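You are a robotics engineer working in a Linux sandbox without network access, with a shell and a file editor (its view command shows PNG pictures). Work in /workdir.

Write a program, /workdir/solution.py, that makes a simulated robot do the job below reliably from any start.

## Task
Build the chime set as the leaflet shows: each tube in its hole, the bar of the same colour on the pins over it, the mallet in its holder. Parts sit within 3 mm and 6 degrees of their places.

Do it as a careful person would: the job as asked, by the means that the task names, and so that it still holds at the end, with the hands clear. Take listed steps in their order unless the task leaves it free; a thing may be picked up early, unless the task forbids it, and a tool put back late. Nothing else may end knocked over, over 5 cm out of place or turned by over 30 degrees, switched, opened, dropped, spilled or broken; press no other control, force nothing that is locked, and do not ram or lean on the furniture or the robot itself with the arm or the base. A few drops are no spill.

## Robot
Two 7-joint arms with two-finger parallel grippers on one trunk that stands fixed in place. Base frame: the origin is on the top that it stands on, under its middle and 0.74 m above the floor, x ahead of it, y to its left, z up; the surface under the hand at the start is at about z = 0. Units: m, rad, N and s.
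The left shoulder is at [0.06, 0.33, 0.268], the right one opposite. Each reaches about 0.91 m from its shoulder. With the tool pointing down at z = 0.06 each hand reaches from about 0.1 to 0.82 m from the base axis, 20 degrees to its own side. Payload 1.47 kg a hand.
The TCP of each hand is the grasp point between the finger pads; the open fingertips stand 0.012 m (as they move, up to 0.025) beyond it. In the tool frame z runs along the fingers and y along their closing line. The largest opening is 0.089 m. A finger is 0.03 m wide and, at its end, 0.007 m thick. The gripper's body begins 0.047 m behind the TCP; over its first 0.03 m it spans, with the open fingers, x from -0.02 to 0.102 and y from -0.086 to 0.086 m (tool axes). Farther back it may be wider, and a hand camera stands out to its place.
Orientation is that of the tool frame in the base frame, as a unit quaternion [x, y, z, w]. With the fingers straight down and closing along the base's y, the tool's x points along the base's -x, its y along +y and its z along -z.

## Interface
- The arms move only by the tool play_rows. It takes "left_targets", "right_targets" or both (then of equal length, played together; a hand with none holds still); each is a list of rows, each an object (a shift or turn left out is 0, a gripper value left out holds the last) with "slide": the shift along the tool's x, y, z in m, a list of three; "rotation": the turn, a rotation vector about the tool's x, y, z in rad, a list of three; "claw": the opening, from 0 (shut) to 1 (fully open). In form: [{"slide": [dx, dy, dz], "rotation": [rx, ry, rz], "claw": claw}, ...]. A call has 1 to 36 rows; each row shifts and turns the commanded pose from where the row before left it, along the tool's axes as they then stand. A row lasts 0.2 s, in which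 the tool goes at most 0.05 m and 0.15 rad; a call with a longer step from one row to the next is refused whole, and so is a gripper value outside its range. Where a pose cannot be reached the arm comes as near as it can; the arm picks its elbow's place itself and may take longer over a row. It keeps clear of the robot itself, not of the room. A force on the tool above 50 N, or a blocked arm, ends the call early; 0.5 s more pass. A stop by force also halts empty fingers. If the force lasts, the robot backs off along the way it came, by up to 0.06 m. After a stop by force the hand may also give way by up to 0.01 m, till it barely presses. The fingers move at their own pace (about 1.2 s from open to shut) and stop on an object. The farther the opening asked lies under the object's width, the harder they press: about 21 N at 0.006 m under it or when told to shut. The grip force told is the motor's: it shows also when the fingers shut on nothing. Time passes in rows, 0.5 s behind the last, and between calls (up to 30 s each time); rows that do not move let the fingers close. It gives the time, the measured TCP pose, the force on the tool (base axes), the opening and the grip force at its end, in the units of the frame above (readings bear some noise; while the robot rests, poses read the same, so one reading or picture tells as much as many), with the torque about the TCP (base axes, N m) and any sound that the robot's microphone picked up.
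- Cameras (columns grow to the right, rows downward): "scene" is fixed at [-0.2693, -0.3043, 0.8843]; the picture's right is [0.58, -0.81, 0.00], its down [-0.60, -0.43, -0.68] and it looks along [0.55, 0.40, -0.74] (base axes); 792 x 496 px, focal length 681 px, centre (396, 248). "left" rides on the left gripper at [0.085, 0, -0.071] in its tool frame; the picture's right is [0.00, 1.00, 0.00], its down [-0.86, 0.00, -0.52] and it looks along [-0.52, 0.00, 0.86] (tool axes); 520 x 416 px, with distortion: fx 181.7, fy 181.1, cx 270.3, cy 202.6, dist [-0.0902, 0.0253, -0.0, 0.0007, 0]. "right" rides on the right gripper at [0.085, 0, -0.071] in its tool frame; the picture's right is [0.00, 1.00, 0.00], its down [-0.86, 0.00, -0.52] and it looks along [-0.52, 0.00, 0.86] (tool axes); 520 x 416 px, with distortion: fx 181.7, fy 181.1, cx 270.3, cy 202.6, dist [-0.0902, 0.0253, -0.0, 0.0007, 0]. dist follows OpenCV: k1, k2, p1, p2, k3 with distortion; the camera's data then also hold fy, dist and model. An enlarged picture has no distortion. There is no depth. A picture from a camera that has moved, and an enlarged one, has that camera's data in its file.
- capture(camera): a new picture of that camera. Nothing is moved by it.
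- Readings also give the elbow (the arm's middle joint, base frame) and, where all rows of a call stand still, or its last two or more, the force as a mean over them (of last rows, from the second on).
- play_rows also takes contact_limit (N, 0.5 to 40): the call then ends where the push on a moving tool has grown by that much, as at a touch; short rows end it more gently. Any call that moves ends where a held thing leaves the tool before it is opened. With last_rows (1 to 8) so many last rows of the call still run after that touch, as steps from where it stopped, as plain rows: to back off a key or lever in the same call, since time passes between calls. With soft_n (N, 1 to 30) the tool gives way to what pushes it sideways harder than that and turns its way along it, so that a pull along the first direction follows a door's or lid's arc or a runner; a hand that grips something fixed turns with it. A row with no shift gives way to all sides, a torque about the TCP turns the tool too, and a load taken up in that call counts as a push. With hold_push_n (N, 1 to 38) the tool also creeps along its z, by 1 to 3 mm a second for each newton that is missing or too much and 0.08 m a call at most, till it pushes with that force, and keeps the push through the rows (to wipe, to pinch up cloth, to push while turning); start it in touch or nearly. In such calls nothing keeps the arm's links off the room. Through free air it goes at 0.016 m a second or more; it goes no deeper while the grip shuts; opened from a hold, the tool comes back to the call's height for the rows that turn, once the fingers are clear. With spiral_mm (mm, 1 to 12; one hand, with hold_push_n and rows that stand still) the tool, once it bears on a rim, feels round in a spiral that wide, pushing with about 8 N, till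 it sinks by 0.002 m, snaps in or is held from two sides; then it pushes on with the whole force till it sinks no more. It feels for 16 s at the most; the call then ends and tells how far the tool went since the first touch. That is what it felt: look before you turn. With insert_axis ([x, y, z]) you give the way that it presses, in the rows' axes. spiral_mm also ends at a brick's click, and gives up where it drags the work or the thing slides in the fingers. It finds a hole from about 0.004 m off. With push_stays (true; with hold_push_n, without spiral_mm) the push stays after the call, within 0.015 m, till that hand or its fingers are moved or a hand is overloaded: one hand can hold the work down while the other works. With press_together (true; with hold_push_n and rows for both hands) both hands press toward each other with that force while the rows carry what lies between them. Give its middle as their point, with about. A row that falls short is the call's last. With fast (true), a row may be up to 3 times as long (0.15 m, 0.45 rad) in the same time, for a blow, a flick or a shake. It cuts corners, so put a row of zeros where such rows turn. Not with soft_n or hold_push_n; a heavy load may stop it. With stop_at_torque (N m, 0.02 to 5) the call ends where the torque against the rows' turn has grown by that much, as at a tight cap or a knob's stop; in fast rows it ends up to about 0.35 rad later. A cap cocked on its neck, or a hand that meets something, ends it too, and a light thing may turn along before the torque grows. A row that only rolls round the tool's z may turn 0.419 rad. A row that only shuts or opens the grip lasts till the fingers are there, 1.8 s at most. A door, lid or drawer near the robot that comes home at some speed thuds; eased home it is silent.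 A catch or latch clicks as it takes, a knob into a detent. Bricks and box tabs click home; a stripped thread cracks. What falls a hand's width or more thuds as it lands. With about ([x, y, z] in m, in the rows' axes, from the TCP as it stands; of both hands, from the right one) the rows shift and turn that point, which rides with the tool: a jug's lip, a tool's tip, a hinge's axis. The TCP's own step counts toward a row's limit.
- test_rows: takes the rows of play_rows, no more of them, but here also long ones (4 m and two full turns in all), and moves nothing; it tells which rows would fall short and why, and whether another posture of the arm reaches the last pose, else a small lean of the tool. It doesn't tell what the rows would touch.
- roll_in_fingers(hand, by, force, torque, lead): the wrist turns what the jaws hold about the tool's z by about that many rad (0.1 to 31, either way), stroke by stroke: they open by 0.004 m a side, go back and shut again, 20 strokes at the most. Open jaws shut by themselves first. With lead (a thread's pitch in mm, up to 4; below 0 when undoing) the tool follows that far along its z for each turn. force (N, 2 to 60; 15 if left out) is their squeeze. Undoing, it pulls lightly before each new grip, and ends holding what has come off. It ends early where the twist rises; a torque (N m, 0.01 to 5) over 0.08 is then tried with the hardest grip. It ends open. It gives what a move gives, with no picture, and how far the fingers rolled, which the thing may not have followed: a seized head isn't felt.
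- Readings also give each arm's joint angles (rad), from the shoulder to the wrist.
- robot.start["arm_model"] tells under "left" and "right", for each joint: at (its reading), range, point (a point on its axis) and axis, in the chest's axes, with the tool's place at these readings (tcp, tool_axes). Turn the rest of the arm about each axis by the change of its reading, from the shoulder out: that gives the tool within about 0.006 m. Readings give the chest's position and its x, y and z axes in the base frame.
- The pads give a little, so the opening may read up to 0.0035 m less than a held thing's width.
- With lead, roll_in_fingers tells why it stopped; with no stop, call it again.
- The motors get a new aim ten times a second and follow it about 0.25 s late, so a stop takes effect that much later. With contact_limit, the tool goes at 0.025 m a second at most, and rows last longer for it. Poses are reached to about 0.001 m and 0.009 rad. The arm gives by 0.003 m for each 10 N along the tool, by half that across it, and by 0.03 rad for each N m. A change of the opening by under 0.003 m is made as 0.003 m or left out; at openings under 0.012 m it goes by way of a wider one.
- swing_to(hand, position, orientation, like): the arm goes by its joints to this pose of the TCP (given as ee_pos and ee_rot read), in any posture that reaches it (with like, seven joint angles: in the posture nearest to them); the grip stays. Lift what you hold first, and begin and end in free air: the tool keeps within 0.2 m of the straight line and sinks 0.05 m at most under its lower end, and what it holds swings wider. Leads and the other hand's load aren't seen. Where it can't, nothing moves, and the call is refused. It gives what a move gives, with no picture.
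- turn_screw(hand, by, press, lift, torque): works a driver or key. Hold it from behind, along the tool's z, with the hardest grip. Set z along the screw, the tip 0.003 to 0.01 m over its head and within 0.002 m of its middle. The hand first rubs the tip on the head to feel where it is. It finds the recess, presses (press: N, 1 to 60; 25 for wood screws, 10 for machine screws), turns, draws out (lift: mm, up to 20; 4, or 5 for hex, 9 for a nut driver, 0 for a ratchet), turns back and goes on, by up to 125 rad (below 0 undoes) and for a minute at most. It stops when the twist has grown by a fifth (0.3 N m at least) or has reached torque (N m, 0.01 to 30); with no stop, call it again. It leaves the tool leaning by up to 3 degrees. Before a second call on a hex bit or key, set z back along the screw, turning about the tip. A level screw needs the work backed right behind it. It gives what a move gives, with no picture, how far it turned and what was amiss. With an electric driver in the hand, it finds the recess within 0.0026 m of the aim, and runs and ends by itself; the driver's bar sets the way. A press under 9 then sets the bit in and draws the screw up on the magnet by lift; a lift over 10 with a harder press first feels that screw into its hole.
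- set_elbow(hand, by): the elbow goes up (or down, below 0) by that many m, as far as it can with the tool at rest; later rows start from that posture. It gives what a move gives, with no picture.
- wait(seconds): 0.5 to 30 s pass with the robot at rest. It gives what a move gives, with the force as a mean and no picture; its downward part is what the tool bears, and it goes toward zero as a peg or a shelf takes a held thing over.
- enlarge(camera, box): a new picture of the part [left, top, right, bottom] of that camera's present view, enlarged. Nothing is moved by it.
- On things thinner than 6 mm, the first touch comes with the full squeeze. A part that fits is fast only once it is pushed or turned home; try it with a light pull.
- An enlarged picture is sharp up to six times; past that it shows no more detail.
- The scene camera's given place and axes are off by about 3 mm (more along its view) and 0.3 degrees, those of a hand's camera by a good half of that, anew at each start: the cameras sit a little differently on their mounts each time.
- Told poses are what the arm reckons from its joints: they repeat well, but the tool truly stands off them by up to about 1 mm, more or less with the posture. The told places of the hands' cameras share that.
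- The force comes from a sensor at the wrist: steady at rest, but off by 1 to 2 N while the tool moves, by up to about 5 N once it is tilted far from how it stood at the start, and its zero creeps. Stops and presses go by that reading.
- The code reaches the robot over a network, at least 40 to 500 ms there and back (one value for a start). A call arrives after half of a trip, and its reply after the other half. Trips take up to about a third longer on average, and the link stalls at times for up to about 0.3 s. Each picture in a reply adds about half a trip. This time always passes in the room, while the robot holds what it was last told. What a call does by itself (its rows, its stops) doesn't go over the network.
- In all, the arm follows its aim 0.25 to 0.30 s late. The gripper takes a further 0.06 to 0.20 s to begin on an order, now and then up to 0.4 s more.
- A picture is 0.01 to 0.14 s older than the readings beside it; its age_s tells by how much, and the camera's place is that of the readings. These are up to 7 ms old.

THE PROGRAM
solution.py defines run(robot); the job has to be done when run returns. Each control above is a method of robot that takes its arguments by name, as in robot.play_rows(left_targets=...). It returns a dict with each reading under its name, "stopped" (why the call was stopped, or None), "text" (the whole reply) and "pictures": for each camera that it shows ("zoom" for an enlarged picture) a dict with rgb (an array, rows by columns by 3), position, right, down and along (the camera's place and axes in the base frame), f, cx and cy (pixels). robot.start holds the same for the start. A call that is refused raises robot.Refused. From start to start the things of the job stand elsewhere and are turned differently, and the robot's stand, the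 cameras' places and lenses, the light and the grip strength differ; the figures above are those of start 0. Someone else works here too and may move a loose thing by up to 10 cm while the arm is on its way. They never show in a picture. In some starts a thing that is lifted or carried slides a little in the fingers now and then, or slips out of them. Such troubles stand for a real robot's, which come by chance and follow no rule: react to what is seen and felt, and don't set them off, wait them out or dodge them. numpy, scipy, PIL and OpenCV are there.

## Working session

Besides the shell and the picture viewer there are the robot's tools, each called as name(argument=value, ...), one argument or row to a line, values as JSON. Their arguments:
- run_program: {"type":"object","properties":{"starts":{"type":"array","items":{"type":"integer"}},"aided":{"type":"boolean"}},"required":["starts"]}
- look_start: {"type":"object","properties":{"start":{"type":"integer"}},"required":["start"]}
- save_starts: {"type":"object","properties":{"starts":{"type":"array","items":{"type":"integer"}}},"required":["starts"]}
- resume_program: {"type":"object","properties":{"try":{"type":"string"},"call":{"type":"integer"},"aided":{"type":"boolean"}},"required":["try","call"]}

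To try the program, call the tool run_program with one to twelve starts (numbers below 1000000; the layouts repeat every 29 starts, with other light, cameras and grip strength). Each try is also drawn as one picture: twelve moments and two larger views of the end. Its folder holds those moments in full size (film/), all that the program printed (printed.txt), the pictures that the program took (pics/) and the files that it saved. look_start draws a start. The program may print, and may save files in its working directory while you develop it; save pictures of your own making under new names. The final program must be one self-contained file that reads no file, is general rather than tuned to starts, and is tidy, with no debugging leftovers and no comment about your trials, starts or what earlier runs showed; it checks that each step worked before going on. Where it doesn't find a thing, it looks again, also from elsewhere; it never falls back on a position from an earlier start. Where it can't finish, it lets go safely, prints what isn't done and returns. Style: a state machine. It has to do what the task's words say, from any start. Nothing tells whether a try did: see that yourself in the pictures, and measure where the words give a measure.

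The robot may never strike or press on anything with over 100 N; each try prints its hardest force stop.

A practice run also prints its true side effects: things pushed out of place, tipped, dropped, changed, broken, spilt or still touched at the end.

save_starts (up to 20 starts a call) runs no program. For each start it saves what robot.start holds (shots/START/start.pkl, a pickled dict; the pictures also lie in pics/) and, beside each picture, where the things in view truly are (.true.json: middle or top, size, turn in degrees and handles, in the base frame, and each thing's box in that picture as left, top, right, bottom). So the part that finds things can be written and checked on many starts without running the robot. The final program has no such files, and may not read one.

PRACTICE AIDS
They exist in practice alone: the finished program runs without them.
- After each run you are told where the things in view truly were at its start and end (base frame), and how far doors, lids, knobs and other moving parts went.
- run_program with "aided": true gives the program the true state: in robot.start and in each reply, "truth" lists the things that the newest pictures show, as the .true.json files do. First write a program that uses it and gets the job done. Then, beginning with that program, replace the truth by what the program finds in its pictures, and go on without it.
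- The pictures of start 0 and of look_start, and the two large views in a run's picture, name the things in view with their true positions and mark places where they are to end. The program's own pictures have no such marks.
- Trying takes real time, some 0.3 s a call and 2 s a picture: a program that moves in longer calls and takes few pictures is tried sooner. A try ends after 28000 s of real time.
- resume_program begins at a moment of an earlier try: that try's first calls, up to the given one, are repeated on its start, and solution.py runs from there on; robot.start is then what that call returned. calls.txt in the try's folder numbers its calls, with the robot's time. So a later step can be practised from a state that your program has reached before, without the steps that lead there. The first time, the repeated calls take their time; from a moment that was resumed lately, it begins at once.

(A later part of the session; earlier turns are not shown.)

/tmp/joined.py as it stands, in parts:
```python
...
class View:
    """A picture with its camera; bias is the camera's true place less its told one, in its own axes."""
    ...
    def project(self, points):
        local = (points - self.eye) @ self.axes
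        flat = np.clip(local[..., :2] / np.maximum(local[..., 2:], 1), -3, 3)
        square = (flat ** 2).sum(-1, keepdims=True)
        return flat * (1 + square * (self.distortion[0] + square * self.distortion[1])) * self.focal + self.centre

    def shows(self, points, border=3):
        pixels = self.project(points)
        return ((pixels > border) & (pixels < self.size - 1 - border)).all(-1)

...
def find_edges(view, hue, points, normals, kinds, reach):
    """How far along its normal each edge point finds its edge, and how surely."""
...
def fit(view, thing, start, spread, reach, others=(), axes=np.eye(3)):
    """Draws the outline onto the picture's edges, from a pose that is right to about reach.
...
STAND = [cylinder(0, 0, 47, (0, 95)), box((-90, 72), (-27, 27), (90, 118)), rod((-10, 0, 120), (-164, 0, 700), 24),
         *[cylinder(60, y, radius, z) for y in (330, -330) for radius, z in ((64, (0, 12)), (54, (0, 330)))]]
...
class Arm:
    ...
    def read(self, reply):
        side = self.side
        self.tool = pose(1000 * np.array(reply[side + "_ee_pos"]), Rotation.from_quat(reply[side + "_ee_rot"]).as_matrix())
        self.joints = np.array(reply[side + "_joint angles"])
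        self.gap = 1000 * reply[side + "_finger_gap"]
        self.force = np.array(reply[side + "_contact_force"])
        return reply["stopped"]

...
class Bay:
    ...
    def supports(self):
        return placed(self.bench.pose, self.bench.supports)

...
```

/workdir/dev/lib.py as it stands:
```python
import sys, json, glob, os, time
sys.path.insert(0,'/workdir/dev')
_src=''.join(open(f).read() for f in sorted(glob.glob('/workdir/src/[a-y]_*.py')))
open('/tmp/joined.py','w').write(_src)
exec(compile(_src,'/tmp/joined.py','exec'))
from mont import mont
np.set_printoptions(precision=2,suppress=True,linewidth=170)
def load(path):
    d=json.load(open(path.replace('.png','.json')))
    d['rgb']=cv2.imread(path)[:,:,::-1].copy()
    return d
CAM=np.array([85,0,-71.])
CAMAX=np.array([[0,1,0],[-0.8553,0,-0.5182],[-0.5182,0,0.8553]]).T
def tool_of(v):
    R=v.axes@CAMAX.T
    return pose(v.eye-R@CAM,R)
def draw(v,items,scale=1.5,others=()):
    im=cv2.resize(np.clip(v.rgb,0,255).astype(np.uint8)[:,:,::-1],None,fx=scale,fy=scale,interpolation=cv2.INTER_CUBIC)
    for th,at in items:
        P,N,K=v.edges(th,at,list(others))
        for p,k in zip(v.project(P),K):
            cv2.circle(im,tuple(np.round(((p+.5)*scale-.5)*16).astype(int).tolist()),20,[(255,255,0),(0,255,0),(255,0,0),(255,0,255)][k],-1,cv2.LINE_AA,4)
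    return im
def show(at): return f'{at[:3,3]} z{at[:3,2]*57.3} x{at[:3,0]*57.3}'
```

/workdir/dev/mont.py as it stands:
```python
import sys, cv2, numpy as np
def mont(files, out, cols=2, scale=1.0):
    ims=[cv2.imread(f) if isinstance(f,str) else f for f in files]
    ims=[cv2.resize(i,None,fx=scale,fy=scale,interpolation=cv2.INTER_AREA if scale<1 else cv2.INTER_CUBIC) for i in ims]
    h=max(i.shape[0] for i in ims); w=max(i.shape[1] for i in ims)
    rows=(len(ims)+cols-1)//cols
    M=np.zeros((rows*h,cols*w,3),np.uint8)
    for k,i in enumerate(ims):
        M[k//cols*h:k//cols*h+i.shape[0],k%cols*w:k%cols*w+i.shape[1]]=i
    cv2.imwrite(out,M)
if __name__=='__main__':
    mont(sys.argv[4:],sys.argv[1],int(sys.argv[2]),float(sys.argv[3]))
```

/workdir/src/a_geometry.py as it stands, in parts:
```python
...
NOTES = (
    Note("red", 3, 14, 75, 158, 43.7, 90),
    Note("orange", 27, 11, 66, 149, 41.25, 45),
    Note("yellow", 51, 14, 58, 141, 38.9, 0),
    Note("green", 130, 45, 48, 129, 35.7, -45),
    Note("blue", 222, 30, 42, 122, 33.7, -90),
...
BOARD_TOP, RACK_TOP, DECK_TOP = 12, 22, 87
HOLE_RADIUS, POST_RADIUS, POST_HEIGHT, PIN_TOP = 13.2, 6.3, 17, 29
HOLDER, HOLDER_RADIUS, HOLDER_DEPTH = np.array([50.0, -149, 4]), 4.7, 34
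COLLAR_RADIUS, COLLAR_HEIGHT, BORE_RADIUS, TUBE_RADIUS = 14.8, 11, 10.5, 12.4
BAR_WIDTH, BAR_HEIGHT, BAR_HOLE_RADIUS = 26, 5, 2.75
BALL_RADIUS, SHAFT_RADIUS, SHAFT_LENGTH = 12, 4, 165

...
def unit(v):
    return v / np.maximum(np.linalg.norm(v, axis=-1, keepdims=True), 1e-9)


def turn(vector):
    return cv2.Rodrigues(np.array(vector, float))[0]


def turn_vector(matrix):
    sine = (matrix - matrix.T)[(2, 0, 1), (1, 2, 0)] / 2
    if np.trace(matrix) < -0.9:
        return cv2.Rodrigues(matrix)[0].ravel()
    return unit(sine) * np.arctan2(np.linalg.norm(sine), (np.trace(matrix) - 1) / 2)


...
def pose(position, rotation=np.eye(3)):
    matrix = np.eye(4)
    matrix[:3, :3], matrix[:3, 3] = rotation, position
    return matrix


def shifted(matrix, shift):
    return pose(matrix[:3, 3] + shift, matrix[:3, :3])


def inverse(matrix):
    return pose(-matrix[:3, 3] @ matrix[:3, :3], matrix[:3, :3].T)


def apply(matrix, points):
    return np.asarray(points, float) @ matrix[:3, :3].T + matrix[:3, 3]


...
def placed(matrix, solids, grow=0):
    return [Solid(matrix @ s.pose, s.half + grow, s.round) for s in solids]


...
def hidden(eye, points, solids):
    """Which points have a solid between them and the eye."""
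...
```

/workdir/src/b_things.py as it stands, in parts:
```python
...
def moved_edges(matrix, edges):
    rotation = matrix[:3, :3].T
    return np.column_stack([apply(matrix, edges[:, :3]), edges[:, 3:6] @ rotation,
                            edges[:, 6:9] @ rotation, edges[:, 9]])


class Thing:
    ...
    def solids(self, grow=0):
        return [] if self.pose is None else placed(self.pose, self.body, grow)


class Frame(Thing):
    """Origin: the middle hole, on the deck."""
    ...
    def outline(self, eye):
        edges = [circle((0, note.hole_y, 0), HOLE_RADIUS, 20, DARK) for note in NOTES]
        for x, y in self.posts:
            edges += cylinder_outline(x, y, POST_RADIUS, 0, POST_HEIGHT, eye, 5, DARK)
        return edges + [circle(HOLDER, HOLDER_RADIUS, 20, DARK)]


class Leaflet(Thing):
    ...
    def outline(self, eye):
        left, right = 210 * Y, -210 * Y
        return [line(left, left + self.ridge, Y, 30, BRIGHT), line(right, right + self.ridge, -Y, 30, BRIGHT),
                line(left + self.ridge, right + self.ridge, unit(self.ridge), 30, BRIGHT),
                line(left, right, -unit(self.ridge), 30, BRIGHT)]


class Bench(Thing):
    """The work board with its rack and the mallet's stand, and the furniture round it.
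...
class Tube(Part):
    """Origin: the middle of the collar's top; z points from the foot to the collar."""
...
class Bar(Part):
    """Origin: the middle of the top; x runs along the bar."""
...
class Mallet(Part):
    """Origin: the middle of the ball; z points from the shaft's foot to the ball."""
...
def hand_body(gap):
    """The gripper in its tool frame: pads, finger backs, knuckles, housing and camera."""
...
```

```bash
cd /workdir; head -52 runs/009_start2/printed.txt | cut -c1-420; grep -n -i "stop\|force" runs/009_start2/calls.txt | head
```

```text
left [280.  31. 360.] [ 0. -0.  0.] [-0.5  0.1  0.8] None [ 0.8  -0.36  0.11  2.02  0.04  1.48 -2.24] [ 0.  0. -0. -0. -0.  0. -0.]
right [ 280.  -330.1  360. ] [ 0. -0.  0.] [-0.8  0.2 -0.5] None [ 0.69 -0.97 -0.35  2.33 -0.29  1.74 -2.7 ] [ 0.    0.01 -0.   -0.   -0.    0.   -0.01]
left [225. 409. 330.] [ 3.14 -0.    0.  ] [ 1.  -0.2  0.2] None [-0.33 -1.03 -0.06  2.49 -0.05  1.68 -0.37] [-0.01 -0.    0.01  0.    0.    0.   -0.01]
[-0.33 -1.03 -0.06  2.49 -0.05  1.68 -0.37]
left [235. 319. 110.] [ 3.14 -0.    0.  ] [-0.8  1.  -0.1] None [-0.16 -1.15  0.32  3.15  0.31  1.14 -0.17] None
left [235. 319.  62.] [ 3.14 -0.    0.  ] [ 0.6 -0.2  3. ] stopped in row 2 (left hand): the force on the tool passed its limit at 50 N (the readings are from after the stop); the commanded pose is now the measured one [ 0.71 -1.37 -1.12  3.16 -1.1   1.35  0.73] None
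left [235. 229. 160.] [ 3.14 -0.    0.  ] [ 0.1 -0.4 -0.7] None [ 1.19 -1.18 -0.61  2.94 -0.58  1.36  1.07] None
left [225. 409. 330.] [ 3.14 -0.    0.  ] [ 0.6  1.9 -1.8] None [ 1.13 -1.51 -0.48  2.4  -0.58  2.15  0.75] [0.   0.01 0.01 0.   0.   0.   0.01]
left [235. 363. 110.] [ 3.14 -0.    0.  ] [ 0.2 -1.4  0.3] None [ 0.78 -1.74 -1.04  3.04 -1.05  1.79  0.69] [ 0.01 -0.01  0.01  0.    0.    0.01  0.01]
left [235. 363.  62.] [ 3.14 -0.    0.  ] [ 0.3  0.7 -0.2] None [ 0.66 -1.71 -1.31  3.12 -1.32  1.72  0.64] None
left [235. 229. 160.] [ 3.14 -0.    0.  ] [-0.2 -0.7  0.6] None [ 1.33 -1.29 -0.72  2.92 -0.7   1.46  1.19] None
left [225. 409. 330.] [ 3.14 -0.    0.  ] [ 0.3  1.2 -1.6] None [ 1.28 -1.58 -0.46  2.38 -0.6   2.24  0.88] [0.   0.   0.01 0.   0.   0.   0.01]
left [235. 407. 110.] [ 3.14 -0.    0.  ] [ 0.  -1.7  0. ] None [ 0.64 -1.72 -1.07  3.   -1.09  1.79  0.51] None
left [235. 407.  62.] [ 3.14 -0.    0.  ] [ 0.1  0.7 -0.7] None [ 0.5  -1.65 -1.32  3.08 -1.33  1.66  0.43] [ 0.02 -0.07 -0.01  0.   -0.01  0.07  0.02]
left [235. 229. 160.] [ 3.14 -0.    0.  ] [-0.4 -0.4  0.6] None [ 1.2  -1.2  -0.62  2.94 -0.59  1.37  1.08] [ 0.01 -0.01 -0.01  0.   -0.01  0.    0.01]
left [225. 409. 330.] [ 3.14 -0.    0.  ] [-0.2  1.7 -1.6] None [ 1.14 -1.52 -0.47  2.4  -0.58  2.16  0.76] [ 0.01  0.01  0.   -0.    0.    0.    0.01]
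left [235. 451. 110.] [ 3.14 -0.    0.  ] [-0.2 -0.9  0.1] None [ 0.52 -1.69 -1.12  2.94 -1.15  1.77  0.34] None
left [235. 451.  62.] [ 3.14 -0.    0.  ] [ 0.8  0.8 -0.1] None [ 0.45 -1.68 -1.36  3.   -1.38  1.71  0.31] [-0.01 -0.01  0.    0.01  0.01  0.   -0.  ]
left [235. 229. 160.] [ 3.14 -0.    0.  ] [-1.4 -0.7  0.3] None [ 1.17 -1.19 -0.61  2.95 -0.57  1.35  1.05] [ 0.01  0.   -0.01 -0.   -0.01  0.    0.01]
left [225. 409. 330.] [ 3.14 -0.    0.  ] [1.2 0.2 0.9] None [ 1.11 -1.49 -0.48  2.4  -0.57  2.14  0.74] [ 0.   -0.01  0.    0.    0.    0.    0.01]
left [235. 495. 110.] [ 3.14 -0.    0.  ] [-0.2 -1.1 -0.1] None [ 0.5  -1.68 -1.17  2.85 -1.21  1.79  0.22] None
left [235. 495.  62.] [ 3.14 -0.    0.  ] [-0.3  0.4  0.4] None [ 0.43 -1.69 -1.38  2.9  -1.42  1.74  0.19] [-0.   -0.01  0.    0.01 -0.    0.    0.  ]
left [235. 229. 160.] [ 3.14 -0.    0.  ] [ 0.7 -0.2 -0.8] None [ 1.16 -1.17 -0.6   2.94 -0.57  1.34  1.05] [ 0.   -0.01 -0.    0.    0.    0.01 -0.01]
left [225. 409. 330.] [ 3.14 -0.    0.  ] [ 0.7  0.9 -1.3] None [ 1.1  -1.5  -0.48  2.41 -0.57  2.13  0.72] [ 0.01  0.01  0.   -0.    0.    0.01  0.01]
left [235. 139. 200.] [ 3.14 -0.    0.  ] [0.2 0.9 1.2] None [ 1.22 -0.81 -0.35  2.74 -0.27  1.18  1.08] [ 0.02  0.   -0.01 -0.   -0.01  0.01  0.01]
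left [235. 139. 200.] [ 2.36 -0.    0.  ] [ 0.2 -0.4 -0.1] None [ 1.44 -0.86 -0.53  2.72 -0.42  1.24  0.44] [-0.01 -0.    0.01  0.    0.   -0.   -0.01]
left [235. 139. 200.] [ 1.57 -0.    0.  ] [-0.3  0.  -0.6] None [ 1.65 -0.97 -0.68  2.71 -0.57  1.33 -0.2 ] [-0.   -0.01 -0.    0.    0.    0.   -0.  ]
left [280. 480. 340.] [-1.57 -0.    0.  ] [ 0.5  0.5 -1.1] None [ 0.45 -0.98 -0.59  2.29 -0.48  1.72  1.58] [-0.   -0.    0.01 -0.    0.    0.    0.  ]
right [225. -91. 330.] [-3.14 -0.    0.  ] [ 0.6 -0.4  1.2] None [-0.15 -0.94  0.66  2.27  0.53  1.68  0.35] [-0.01 -0.01  0.01  0.    0.01  0.   -0.01]
[ 0.92 -0.64  0.03  2.31  0.02  1.48  0.94]
right [235. 139. 330.] [-3.14 -0.    0.  ] [ 0.3  0.4 -0.2] None [ 0.96  0.08  0.27  1.66 -0.02  1.41  1.23] [ 0.03 -0.   -0.04  0.01  0.01 -0.   -0.  ]
right [235. 139. 200.] [-3.14 -0.    0.  ] [-0.2 -0.6 -0.9] None [ 0.95  0.13  0.28  1.97 -0.04  1.04  1.24] [ 0.01 -0.   -0.01  0.    0.    0.    0.  ]
right [235. 139. 200.] [-1.57 -0.    0.  ] [ 0.4 -0.1  0.3] None [ 0.84  0.14  0.39  1.97 -0.07  1.04 -0.3 ] [ 0.01  0.   -0.02 -0.    0.01  0.   -0.01]
right [235. 139. 200.] [ 0. -0.  0.] [0.  0.1 0.5] None [ 0.72  0.14  0.51  1.97 -0.08  1.04 -1.87] [ 0.02  0.   -0.02 -0.01 -0.    0.01  0.  ]
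right [238. -55. 260.] [ 0. -0.  0.] [-0.8 -0.1  0.8] None [ 0.74 -0.52  0.22  2.42  0.11  1.24 -2.25] [-0.09 -0.01  0.07  0.    0.05  0.   -0.05]
right [238. -55. 190.] [ 0. -0.  0.] [ 0.3  0.1 -0.1] None [ 0.75 -0.45  0.23  2.58  0.12  1.02 -2.26] [-0.01 -0.01  0.01  0.01  0.   -0.    0.01]
right [238. -55. 110.] [ 0. -0.  0.] [0.5 0.7 0.3] None [ 0.74 -0.29  0.26  2.71  0.12  0.72 -2.23] [-0.   -0.01  0.    0.    0.    0.01 -0.  ]
right [238. -55. 190.] [ 0. -0.  0.] [-0.6  0.1  0.5] None [ 0.76 -0.46  0.23  2.58  0.12  1.01 -2.24] [-0.01 -0.    0.   -0.    0.01  0.   -0.01]
right [238. -55. 190.] [-1.57 -0.    0.  ] [-0.2  0.  -0.2] None [ 0.45 -0.51  0.51  2.57  0.28  1.04 -0.81] [ 0.01 -0.   -0.01  0.   -0.   -0.01  0.01]
right [238. -55. 110.] [-1.57 -0.    0.  ] [ 0.4 -0.4  0.3] None [ 0.43 -0.34  0.58  2.7   0.27  0.74 -0.78] [-0.   -0.    0.01 -0.    0.01  0.   -0.01]
right [238. -55. 190.] [-1.57 -0.    0.  ] [-0.5  0.2  0. ] None [ 0.47 -0.52  0.5   2.58  0.28  1.03 -0.81] [-0.01  0.    0.01 -0.01  0.    0.01  0.  ]
right [238. -55. 190.] [-3.14 -0.    0.  ] [0.  0.4 0.2] None [ 0.12 -0.64  0.79  2.56  0.49  1.12  0.58] [ 0.01  0.01 -0.01  0.   -0.01 -0.01  0.01]
right [238. -55. 110.] [-3.14 -0.    0.  ] [-0.6 -0.8 -0.6] None [ 0.07 -0.46  0.96  2.68  0.52  0.82  0.6 ] [ 0.   -0.02  0.    0.    0.02 -0.   -0.02]
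right [238. -55. 190.] [-3.14 -0.    0.  ] [-0.5 -0.5  0.4] None [ 0.13 -0.65  0.79  2.56  0.5   1.12  0.57] [ 0.    0.01 -0.01 -0.01 -0.01  0.    0.01]
right [ 290. -220.  260.] [-3.14 -0.    0.  ] [ 0.1 -0.3 -0.7] None [ 0.03 -0.84  0.3   2.59  0.23  1.37  0.2 ] [ 0. -0.  0. -0. -0.  0. -0.]
right [ 290. -220.  240.] [-3.14 -0.    0.  ] [0.4 0.2 0.6] None [ 0.04 -0.84  0.32  2.64  0.24  1.31  0.19] [-0. -0. -0.  0.  0.  0.  0.]
right [ 290. -220.  240.] [-1.57 -0.    0.  ] [-0.2  0.7  0.2] None [ 0.46 -0.79 -0.01  2.65 -0.01  1.28 -1.11] [-0.01 -0.    0.01  0.    0.01 -0.   -0.01]
right [ 200. -100.  260.] [-1.57 -0.    0.  ] [0.2 0.6 0.8] None [ 0.61 -0.78  0.32  2.56  0.23  1.34 -0.78] [ 0.02 -0.   -0.01  0.01 -0.01 -0.    0.  ]
right [ 149. -100.  220.] [-1.57 -0.    0.  ] [-0.1 -0.3 -0.3] None [ 0.7  -0.9   0.41  2.71  0.33  1.3  -0.69] [-0.01 -0.    0.   -0.   -0.    0.   -0.01]
right [ 149. -100.  150.] [-1.57 -0.    0.  ] [-0.5 -0.3  0. ] None [ 0.74 -0.82  0.48  2.88  0.39  1.06 -0.7 ] [-0.01 -0.    0.   -0.    0.    0.01 -0.  ]
right [ 149. -100.  220.] [-1.57 -0.    0.  ] [ 0.1 -0.3  0.3] None [ 0.7  -0.9   0.41  2.71  0.33  1.3  -0.7 ] [ 0.01  0.   -0.01 -0.   -0.01 -0.    0.01]
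right [ 149. -100.  220.] [-3.14 -0.    0.  ] [0.6 0.  0.3] None [ 0.31 -1.08  0.67  2.68  0.58  1.46  0.6 ] [-0.01 -0.    0.   -0.    0.01  0.01 -0.01]
```

View /workdir/runs/009_start2/film.png

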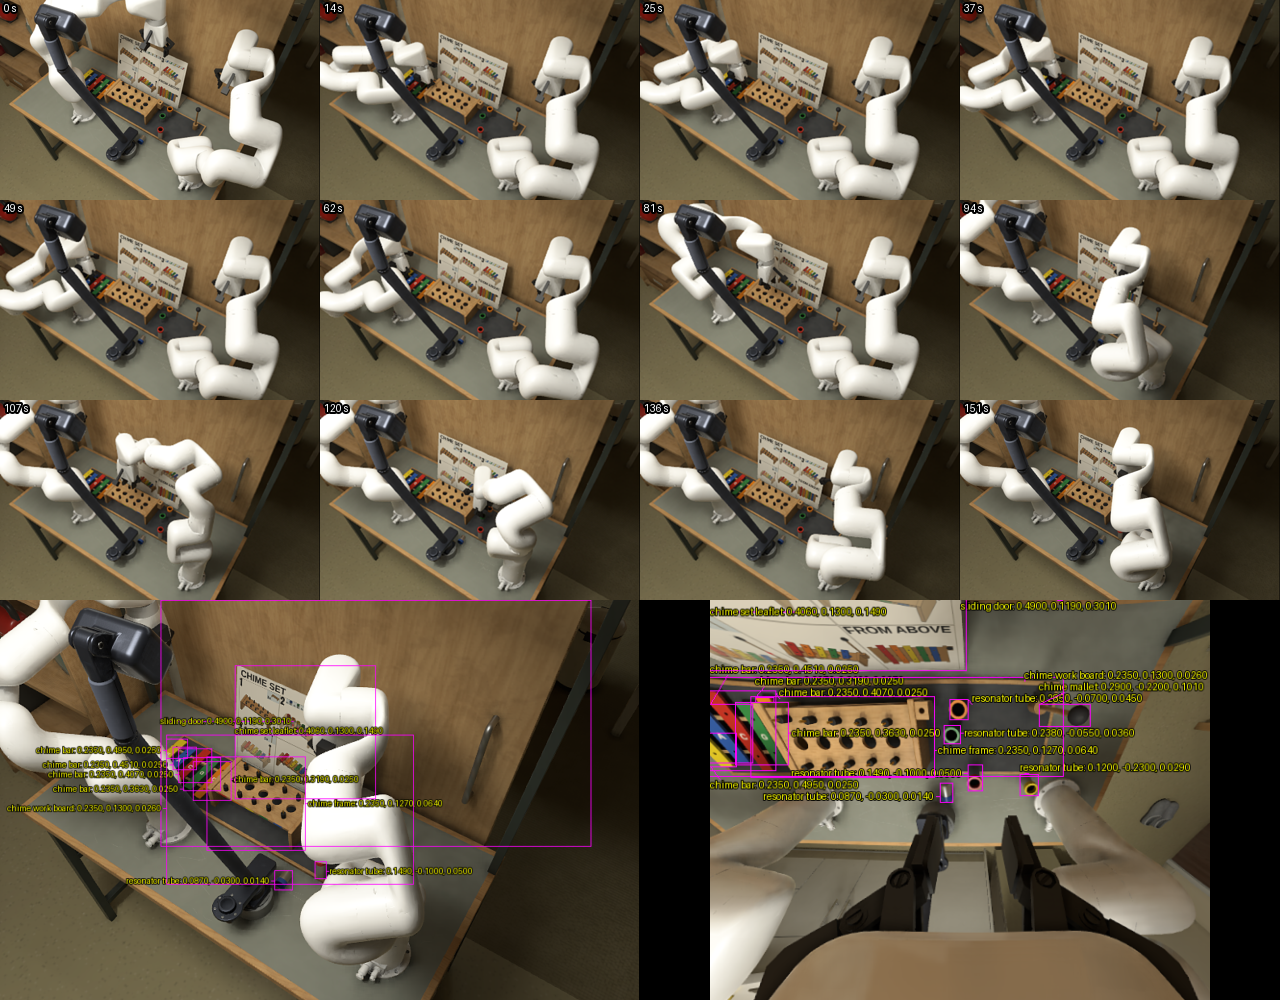

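```bash
cd /workdir; cat > dev/g1.py <<'EOF'
import lib
from lib import *
import pickle
from scipy.optimize import least_squares
out,log=pickle.load(open('runs/009_start2/views.pkl','rb'))
def mk(o,b=np.zeros(3),r=np.zeros(3)):
    v=View.__new__(View); v.__dict__.update(o['view']); v.rgb=v.rgb.astype(np.float32); v.layers={}
    v.eye=v.eye+v.axes@b; v.axes=v.axes@turn(r); v.blinds=placed(o['tool'],hand_body(o['gap']),1); return v
bias={}
for side in('left','right'):
    A=[];B=[]
    for o in out:
        if o['tag']=='frame' and o['side']==side:
            v=mk(o); m=fit(v,Frame(),pose((235,139,87)),np.array([10,10,10,2,2,2]),6); m=fit(v,Frame(),m.pose,np.array([10,10,10,2,2,2]),2)
            print(side,show(m.pose),round(m.quality,2),m.seen)
            A.append(np.hstack([np.eye(3)[:,:2],-v.axes])); B.append(m.pose[:3,3]-87*Z)
    A=np.vstack(A);B=np.concatenate(B); x=np.linalg.lstsq(A,B,rcond=None)[0]; print(side,x,'res',A@x-B); bias[side]=x[2:]
ims=[]
if __name__=='__main__':
  for o in out:
    v=mk(o,bias[o['side']]); F=np.array([10,10,10,10,10,10])
    if o['tag']=='green': th,at=Tube(NOTES[3]),pose((238,-55,60))
    elif o['tag']=='red': th,at=Tube(NOTES[0]),pose((149,-100,87))
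    elif o['tag']=='mallet': th,at=Mallet(),pose((290,-220,177))
    elif o['tag']=='bars':
        for i,y in zip((0,1,2,3,4),(407,319,495,363,451)):
            m=fit(v,Bar(NOTES[i]),pose((235,y,27)),F,5); print('bar',i,show(m.pose),round(m.quality,2),m.seen)
        continue
    else: continue
    m=fit(v,th,at,F,5,Bench.body and placed(pose((235,139,0)),Bench.body)); print(o['tag'],v.eye.round(),show(m.pose),round(m.quality,2),m.seen); ims.append(draw(v,[(th,m.pose)]))
  mont(ims,'view/m1.png',4,0.6)
EOF
python3 dev/g1.py
```

```text
left [231.45 136.51  86.62] z[-0.08  0.34 57.3 ] x[57.3  -0.02  0.08] 0.98 223
left [231.25 138.99  86.29] z[ 0.19  0.24 57.3 ] x[57.3  -0.05 -0.19] 0.98 246
left [232.74 140.68  86.28] z[ 0.21  0.25 57.3 ] x[57.3  -0.04 -0.21] 0.97 172
left [234.17 137.98  -1.41  -2.03  -1.93] res [-0.01  0.05 -0.23 -0.02 -0.09  0.11  0.03  0.04  0.11]
right [233.42 136.79  89.07] z[-0.19 -0.05 57.3 ] x[57.3  -0.17  0.19] 0.99 214
right [235.04 138.04  89.21] z[ 0.04 -0.28 57.3 ] x[57.3  -0.15 -0.04] 0.98 170
right [233.88 139.67  89.01] z[ 0.3   0.05 57.3 ] x[57.3  -0.15 -0.3 ] 0.99 217
right [233.63 138.24  -1.44  -1.27   1.68] res [ 0.    0.02  0.02  0.02 -0.02 -0.11 -0.02  0.    0.09]
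bar 0 [234.68 407.21  28.19] z[-0.48  0.09 57.3 ] x[57.3  -0.05  0.48] 0.82 98
bar 1 [234.43 319.27  28.34] z[-0.32 -0.35 57.3 ] x[57.3   0.1   0.32] 0.94 79
bar 2 [234.33 495.53  26.87] z[ 0.    0.97 57.29] x[57.3  -0.03 -0.  ] 0.95 86
bar 3 [234.37 362.45  27.48] z[-0.7  -5.16 57.06] x[57.29  0.54  0.76] 0.43 65
bar 4 [232.03 453.27  20.87] z[-0.27 -4.53 57.12] x[57.3  -0.15  0.26] 0.82 69
green [152. -57. 259.] [233.97 -55.28  66.33] z[-2.11  0.07 57.26] x[57.26  0.    2.11] 0.95 93
green [152. -56. 178.] [233.83 -54.79  64.41] z[-3.35  0.01 57.2 ] x[57.2   0.    3.35] 0.88 99
green [235.  31. 258.] [236.54 -51.96  66.26] z[ 0.04  2.11 57.26] x[57.3  -0.   -0.04] 0.94 93
green [236.  30. 179.] [236.76 -52.28  63.77] z[ 0.01  1.92 57.27] x[57.3  -0.   -0.01] 0.94 99
green [322. -52. 259.] [239.71 -54.49  67.77] z[ 2.19  0.03 57.26] x[57.26 -0.   -2.19] 0.71 93
green [322. -54. 177.] [240.08 -54.49  65.18] z[ 0.44 -0.47 57.3 ] x[57.3   0.   -0.44] 0.73 99
mallet [ 374. -218.  309.] [ 286.79 -219.66  174.72] z[ 3.11 -0.12 57.22] x[57.22  0.   -3.11] 0.85 62
mallet [ 287. -134.  309.] [ 288.52 -222.01  174.65] z[ 0.08 -1.3  57.29] x[57.3   0.   -0.08] 0.88 64
red [146. -15. 288.] [147.56 -97.07  93.63] z[ 0.08  1.4  57.28] x[57.3  -0.   -0.08] 0.94 109
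red [145. -15. 219.] [147.56 -97.41  91.68] z[-0.01  1.8  57.27] x[57.3   0.    0.01] 0.93 105
red [233. -98. 289.] [150.48 -99.84  93.38] z[ 1.38  0.02 57.28] x[57.28 -0.   -1.38] 0.89 109
red [233. -99. 218.] [150.32 -99.74  91.42] z[ 1.77  0.03 57.27] x[57.27 -0.   -1.77] 0.88 105
```

View /workdir/view/m1.png

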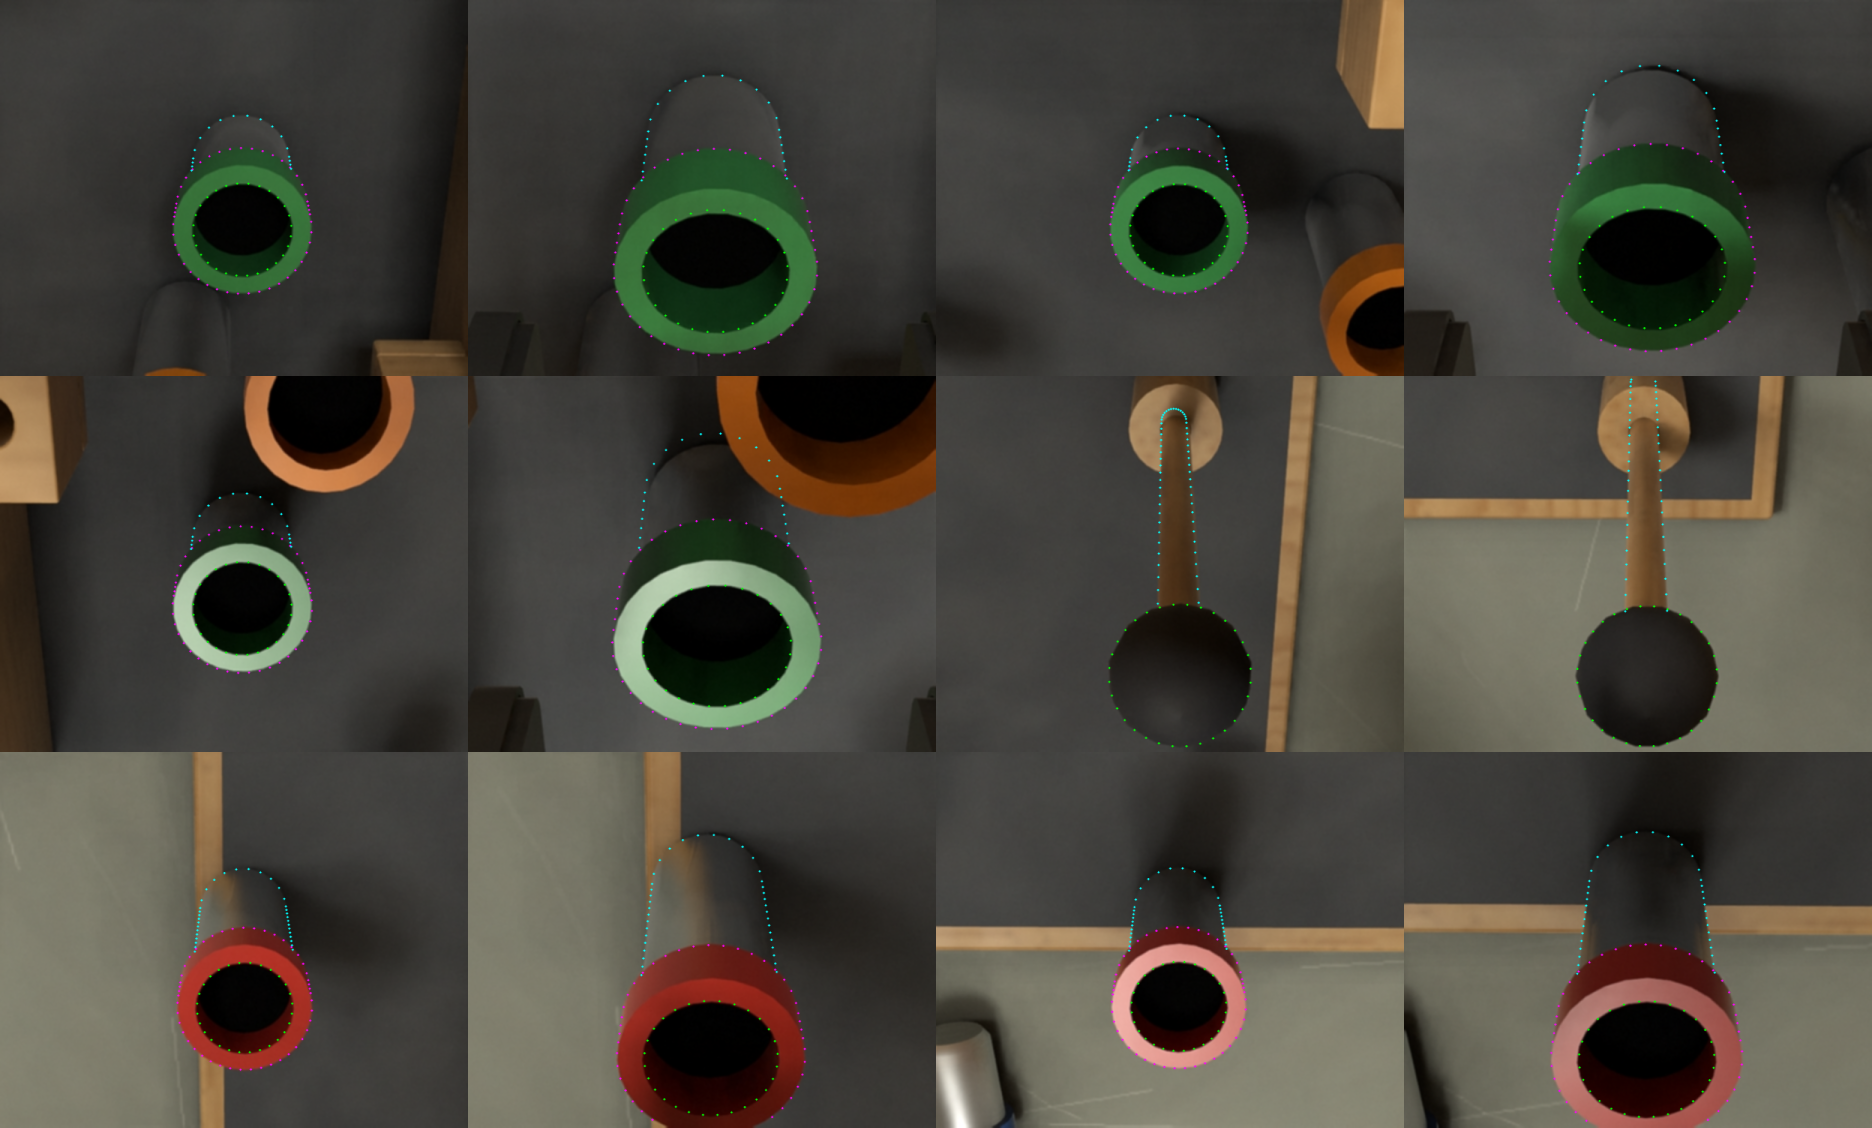

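```bash
cd /workdir; cat > dev/g2.py <<'EOF'
import lib
from lib import *
import pickle
from scipy.optimize import least_squares
out,log=pickle.load(open('runs/009_start2/views.pkl','rb'))
def mk(o,b=np.zeros(6)):
    v=View.__new__(View); v.__dict__.update(o['view']); v.rgb=v.rgb.astype(np.float32); v.layers={}
    v.eye=v.eye+v.axes@b[:3]; v.axes=v.axes@turn(b[3:]); v.blinds=placed(o['tool'],hand_body(o['gap']),1); return v
def skew(v): return np.cross(np.eye(3),v)
bias={}
for side in('left','right'):
    A=[];B=[]
    for o in out:
        if o['tag']=='frame' and o['side']==side:
            v=mk(o); m=fit(v,Frame(),pose((235,139,87)),np.array([10,10,10,2,2,2]),6); m=fit(v,Frame(),m.pose,np.array([10,10,10,2,2,2]),2)
            c=m.pose[:3,3]; O=np.zeros((3,3))
            A+=[np.hstack([np.diag([1,1,0]),-v.axes,skew(c-v.eye)@v.axes]),200*np.hstack([np.diag([0,0,1]),O,-v.axes])]; B+=[c-87*Z,200*turn_vector(m.pose[:3,:3])]
    A.append(np.diag([0,0,0,.05,.05,.05,50,50,50]));B.append(np.zeros(9))
    A=np.vstack(A);B=np.concatenate(B); x=np.linalg.lstsq(A,B,rcond=None)[0]; print(side,x[:6],x[6:]*57.3,'res',(A@x-B)[:-9].std()); bias[side]=x[3:]
def dims(names,make,views,x0,tag):
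    """views: list of (View, key); x0: {key: pose}"""
    keys=list(x0); d0=[getattr(lib,n) for n in names]
    x=np.r_[d0,np.zeros(3*len(keys)),np.zeros(3*len(views))]; n=len(names)
    def setup(x):
        for a,b in zip(names,x): setattr(lib,a,b)
    def at(x,k,key): i=keys.index(key); return shifted(x0[key],x[n+3*i:n+3*i+3]+x[n+3*len(keys)+3*k:][:3])
    for reach in(3,2,1,.8,.8):
        setup(x); obs=[]
        for k,(v,key) in enumerate(views):
            th=make(key); a=at(x,k,key); eye=apply(inverse(a),v.eye)
            E=moved_edges(a,np.vstack(th.outline(eye))); vis=~hidden(v.eye,E[:,:3],placed(a,th.body)+v.blinds+placed(pose((235,139,0)),Bench.body)[:1])&v.shows(E[:,:3])
            N=unit(np.cross(E[:,3:6],E[:,:3]-v.eye)); N*=np.sign((N*E[:,6:9]).sum(1,keepdims=True))
            off,sure=find_edges(v,th.hue,E[:,:3],N,E[:,9].astype(int),reach)
            obs.append((E[:,:3]+N*off[:,None],N,np.sqrt(sure)*vis,eye))
        def res(x):
            setup(x); r=[]
            for k,((v,key),(Q,N,w,eye)) in enumerate(zip(views,obs)):
                P=apply(at(x,k,key),np.vstack(make(key).outline(eye))[:,:3])
                r.append(((P-Q)*N).sum(1)*w if len(P)==len(Q) else 0*w)
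            return np.concatenate(r+[x[n+3*len(keys):]*0.5])
        s=least_squares(res,x,loss='cauchy',f_scale=0.15,max_nfev=10); x=s.x
    print(tag,dict(zip(names,x[:n].round(2).tolist())),[(x0[k][:3,3]+x[n+3*i:n+3*i+3]) for i,k in enumerate(keys)],np.abs(x[n+3*len(keys):]).max(),np.median(abs(s.fun[s.fun!=0])))
    setup(x)
if __name__=='__main__':
  V=lambda *tags:[(mk(o,bias[o['side']]),o['tag']) for o in out if o['tag'] in tags]
  lib.DL=0.
  def tube(key):
    n=NOTES[3 if key=='green' else 0]; return Tube(n._replace(tube_length=n.tube_length+lib.DL))
  dims(['COLLAR_RADIUS','COLLAR_HEIGHT','BORE_RADIUS','TUBE_RADIUS','DL'],tube,V('green','red'),{'green':pose((236.7,-55,60)),'red':pose((147.7,-100,87))},'tube')
  dims(['BALL_RADIUS','SHAFT_RADIUS'],lambda k:Mallet(),V('mallet'),{'mallet':pose((288.6,-220,177))},'mallet')
  dims(['HOLE_RADIUS','POST_RADIUS','POST_HEIGHT','HOLDER_RADIUS'],lambda k:Frame(),[(mk(o,bias['right']),'f') for o in out if o['tag']=='frame' and o['side']=='right'],{'f':pose((233.6,138.3,87))},'frame')
EOF
python3 dev/g2.py
```

```text
left [234.16 137.98  -0.    -0.48  -2.44  -1.98] [-0.12 -0.25 -0.13] res 0.16929695394965555
right [233.64 138.24  -0.    -1.58  -2.15   1.58] [-0.25  0.04  0.03] res 0.07372119398461191
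tube {'COLLAR_RADIUS': 5.24, 'COLLAR_HEIGHT': -23.39, 'BORE_RADIUS': 12.35, 'TUBE_RADIUS': 11.33, 'DL': -18.61} [array([234.83, -55.39,  54.23]), array([ 147.4 , -100.97,   68.39])] 21.60453736312603 0.24152070746675913
mallet {'BALL_RADIUS': 11.75, 'SHAFT_RADIUS': 3.95} [array([ 288.6 , -219.76,  177.46])] 0.15547887332989999 0.03973926506321655
frame {'HOLE_RADIUS': 8.61, 'POST_RADIUS': 7.24, 'POST_HEIGHT': 8.98, 'HOLDER_RADIUS': 5.24} [array([235.82, 142.17,  95.47])] 30.52912578019695 0.5224167107009174
```

```bash
cd /workdir; python3 - <<'EOF'
p='dev/g2.py'; s=open(p).read()
s=s.replace("s=least_squares(res,x,loss='cauchy',f_scale=0.15,max_nfev=10); x=s.x","r0=res(x); J=np.array([(res(x+1e-6*e)-r0)/1e-6 for e in np.eye(len(x))]).T\n        s=least_squares(lambda d:r0+J@d,0*x,jac=lambda d:J,loss='cauchy',f_scale=0.15); x=x+s.x")
open(p,'w').write(s)
EOF
python3 dev/g2.py
```

```text
left [234.16 137.98  -0.    -0.48  -2.44  -1.98] [-0.12 -0.25 -0.13] res 0.16929695394965555
right [233.64 138.24  -0.    -1.58  -2.15   1.58] [-0.25  0.04  0.03] res 0.07372119398461191
tube {'COLLAR_RADIUS': 15.17, 'COLLAR_HEIGHT': 12.02, 'BORE_RADIUS': 11.05, 'TUBE_RADIUS': 12.48, 'DL': -3.34} [array([236.65, -54.67,  60.69]), array([147.63, -99.93,  87.5 ])] 0.5457739719516153 0.024264828103203784
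mallet {'BALL_RADIUS': 11.75, 'SHAFT_RADIUS': 3.95} [array([ 288.6 , -219.76,  177.46])] 0.15565859146257943 0.039875196929468185
frame {'HOLE_RADIUS': 13.12, 'POST_RADIUS': 6.31, 'POST_HEIGHT': 17.2, 'HOLDER_RADIUS': 4.7} [array([233.62, 138.25,  86.94])] 0.07851029319271302 0.0896902660657866
```

```bash
cd /workdir; sed -i 's/^BOARD_TOP, RACK_TOP, DECK_TOP = .*/BOARD_TOP, RACK_TOP, DECK_TOP = 12, 22, 86.5/; s/^HOLE_RADIUS, POST_RADIUS, POST_HEIGHT, PIN_TOP = .*/HOLE_RADIUS, POST_RADIUS, POST_HEIGHT, PIN_TOP = 13.12, 6.3, 17.2, 29.5/; s/^COLLAR_RADIUS, COLLAR_HEIGHT, BORE_RADIUS, TUBE_RADIUS = .*/COLLAR_RADIUS, COLLAR_HEIGHT, BORE_RADIUS, TUBE_RADIUS, CHAMFER = 15.17, 12, 11.05, 12.5, 3.3/; s/^BALL_RADIUS, SHAFT_RADIUS, SHAFT_LENGTH = .*/BALL_RADIUS, SHAFT_RADIUS, SHAFT_LENGTH = 11.75, 3.95, 165/' src/a_geometry.py
cat >> dev/lib.py <<'EOF'
def wire(v,im,solids,scale=1.5,col=(0,255,0)):
    for s in solids:
        if s.round:
            a=np.linspace(0,2*np.pi,25); L=[np.column_stack([s.half[0]*np.cos(a),s.half[0]*np.sin(a),0*a+z]) for z in(-s.half[2],s.half[2])]
        else:
            C=np.array(list(itertools.product((-1,1),repeat=3)))
            L=[np.linspace(a,b,12)*s.half for a in C for b in C if np.abs(a-b).sum()==2 and (a<=b).all()]
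        for l in L:
            P=apply(s.pose,l)
            if ((P-v.eye)@v.axes[:,2]<10).any(): continue
            cv2.polylines(im,[np.round(((v.project(P)+.5)*scale-.5)*16).astype(np.int32)],False,col,1,cv2.LINE_AA,4)
    return im
EOF
cat > dev/g3.py <<'EOF'
from g2 import *
ims=[]
F=Frame(); F.pose=pose((233.9,138.1,87)); B=Bench(); B.pose=pose((233.9,138.1,0.5))
for o in out:
    if o['tag'] in('frame','bars','survey'):
        v=mk(o,bias[o['side']]); ims.append(wire(v,draw(v,[],1.8),F.solids()[:4]+placed(B.pose,B.supports[1:]+B.body[:3])+STAND[:2]+STAND[3:],1.8))
mont([ims[i] for i in (0,1,3,4)],'view/m1.png',2,1)
v=View(load('runs/007_start0/pics/035_zoom.png')); cv2.imwrite('view/m2.png',cv2.resize(v.rgb[200:330,290:390,::-1],None,fx=6,fy=6,interpolation=cv2.INTER_CUBIC))
EOF
python3 dev/g3.py
```

```text
left [234.15 137.98  -0.    -0.37  -2.15  -2.02] [-0.05 -0.28 -0.15] res 0.19854097828532657
right [233.63 138.25  -0.    -1.61  -1.81   1.53] [-0.17  0.05  0.03] res 0.12060052112026351[ WARN:0@1.879] global loadsave.cpp:1063 imwrite_ Unsupported depth image for selected encoder is fallbacked to CV_8U.
```

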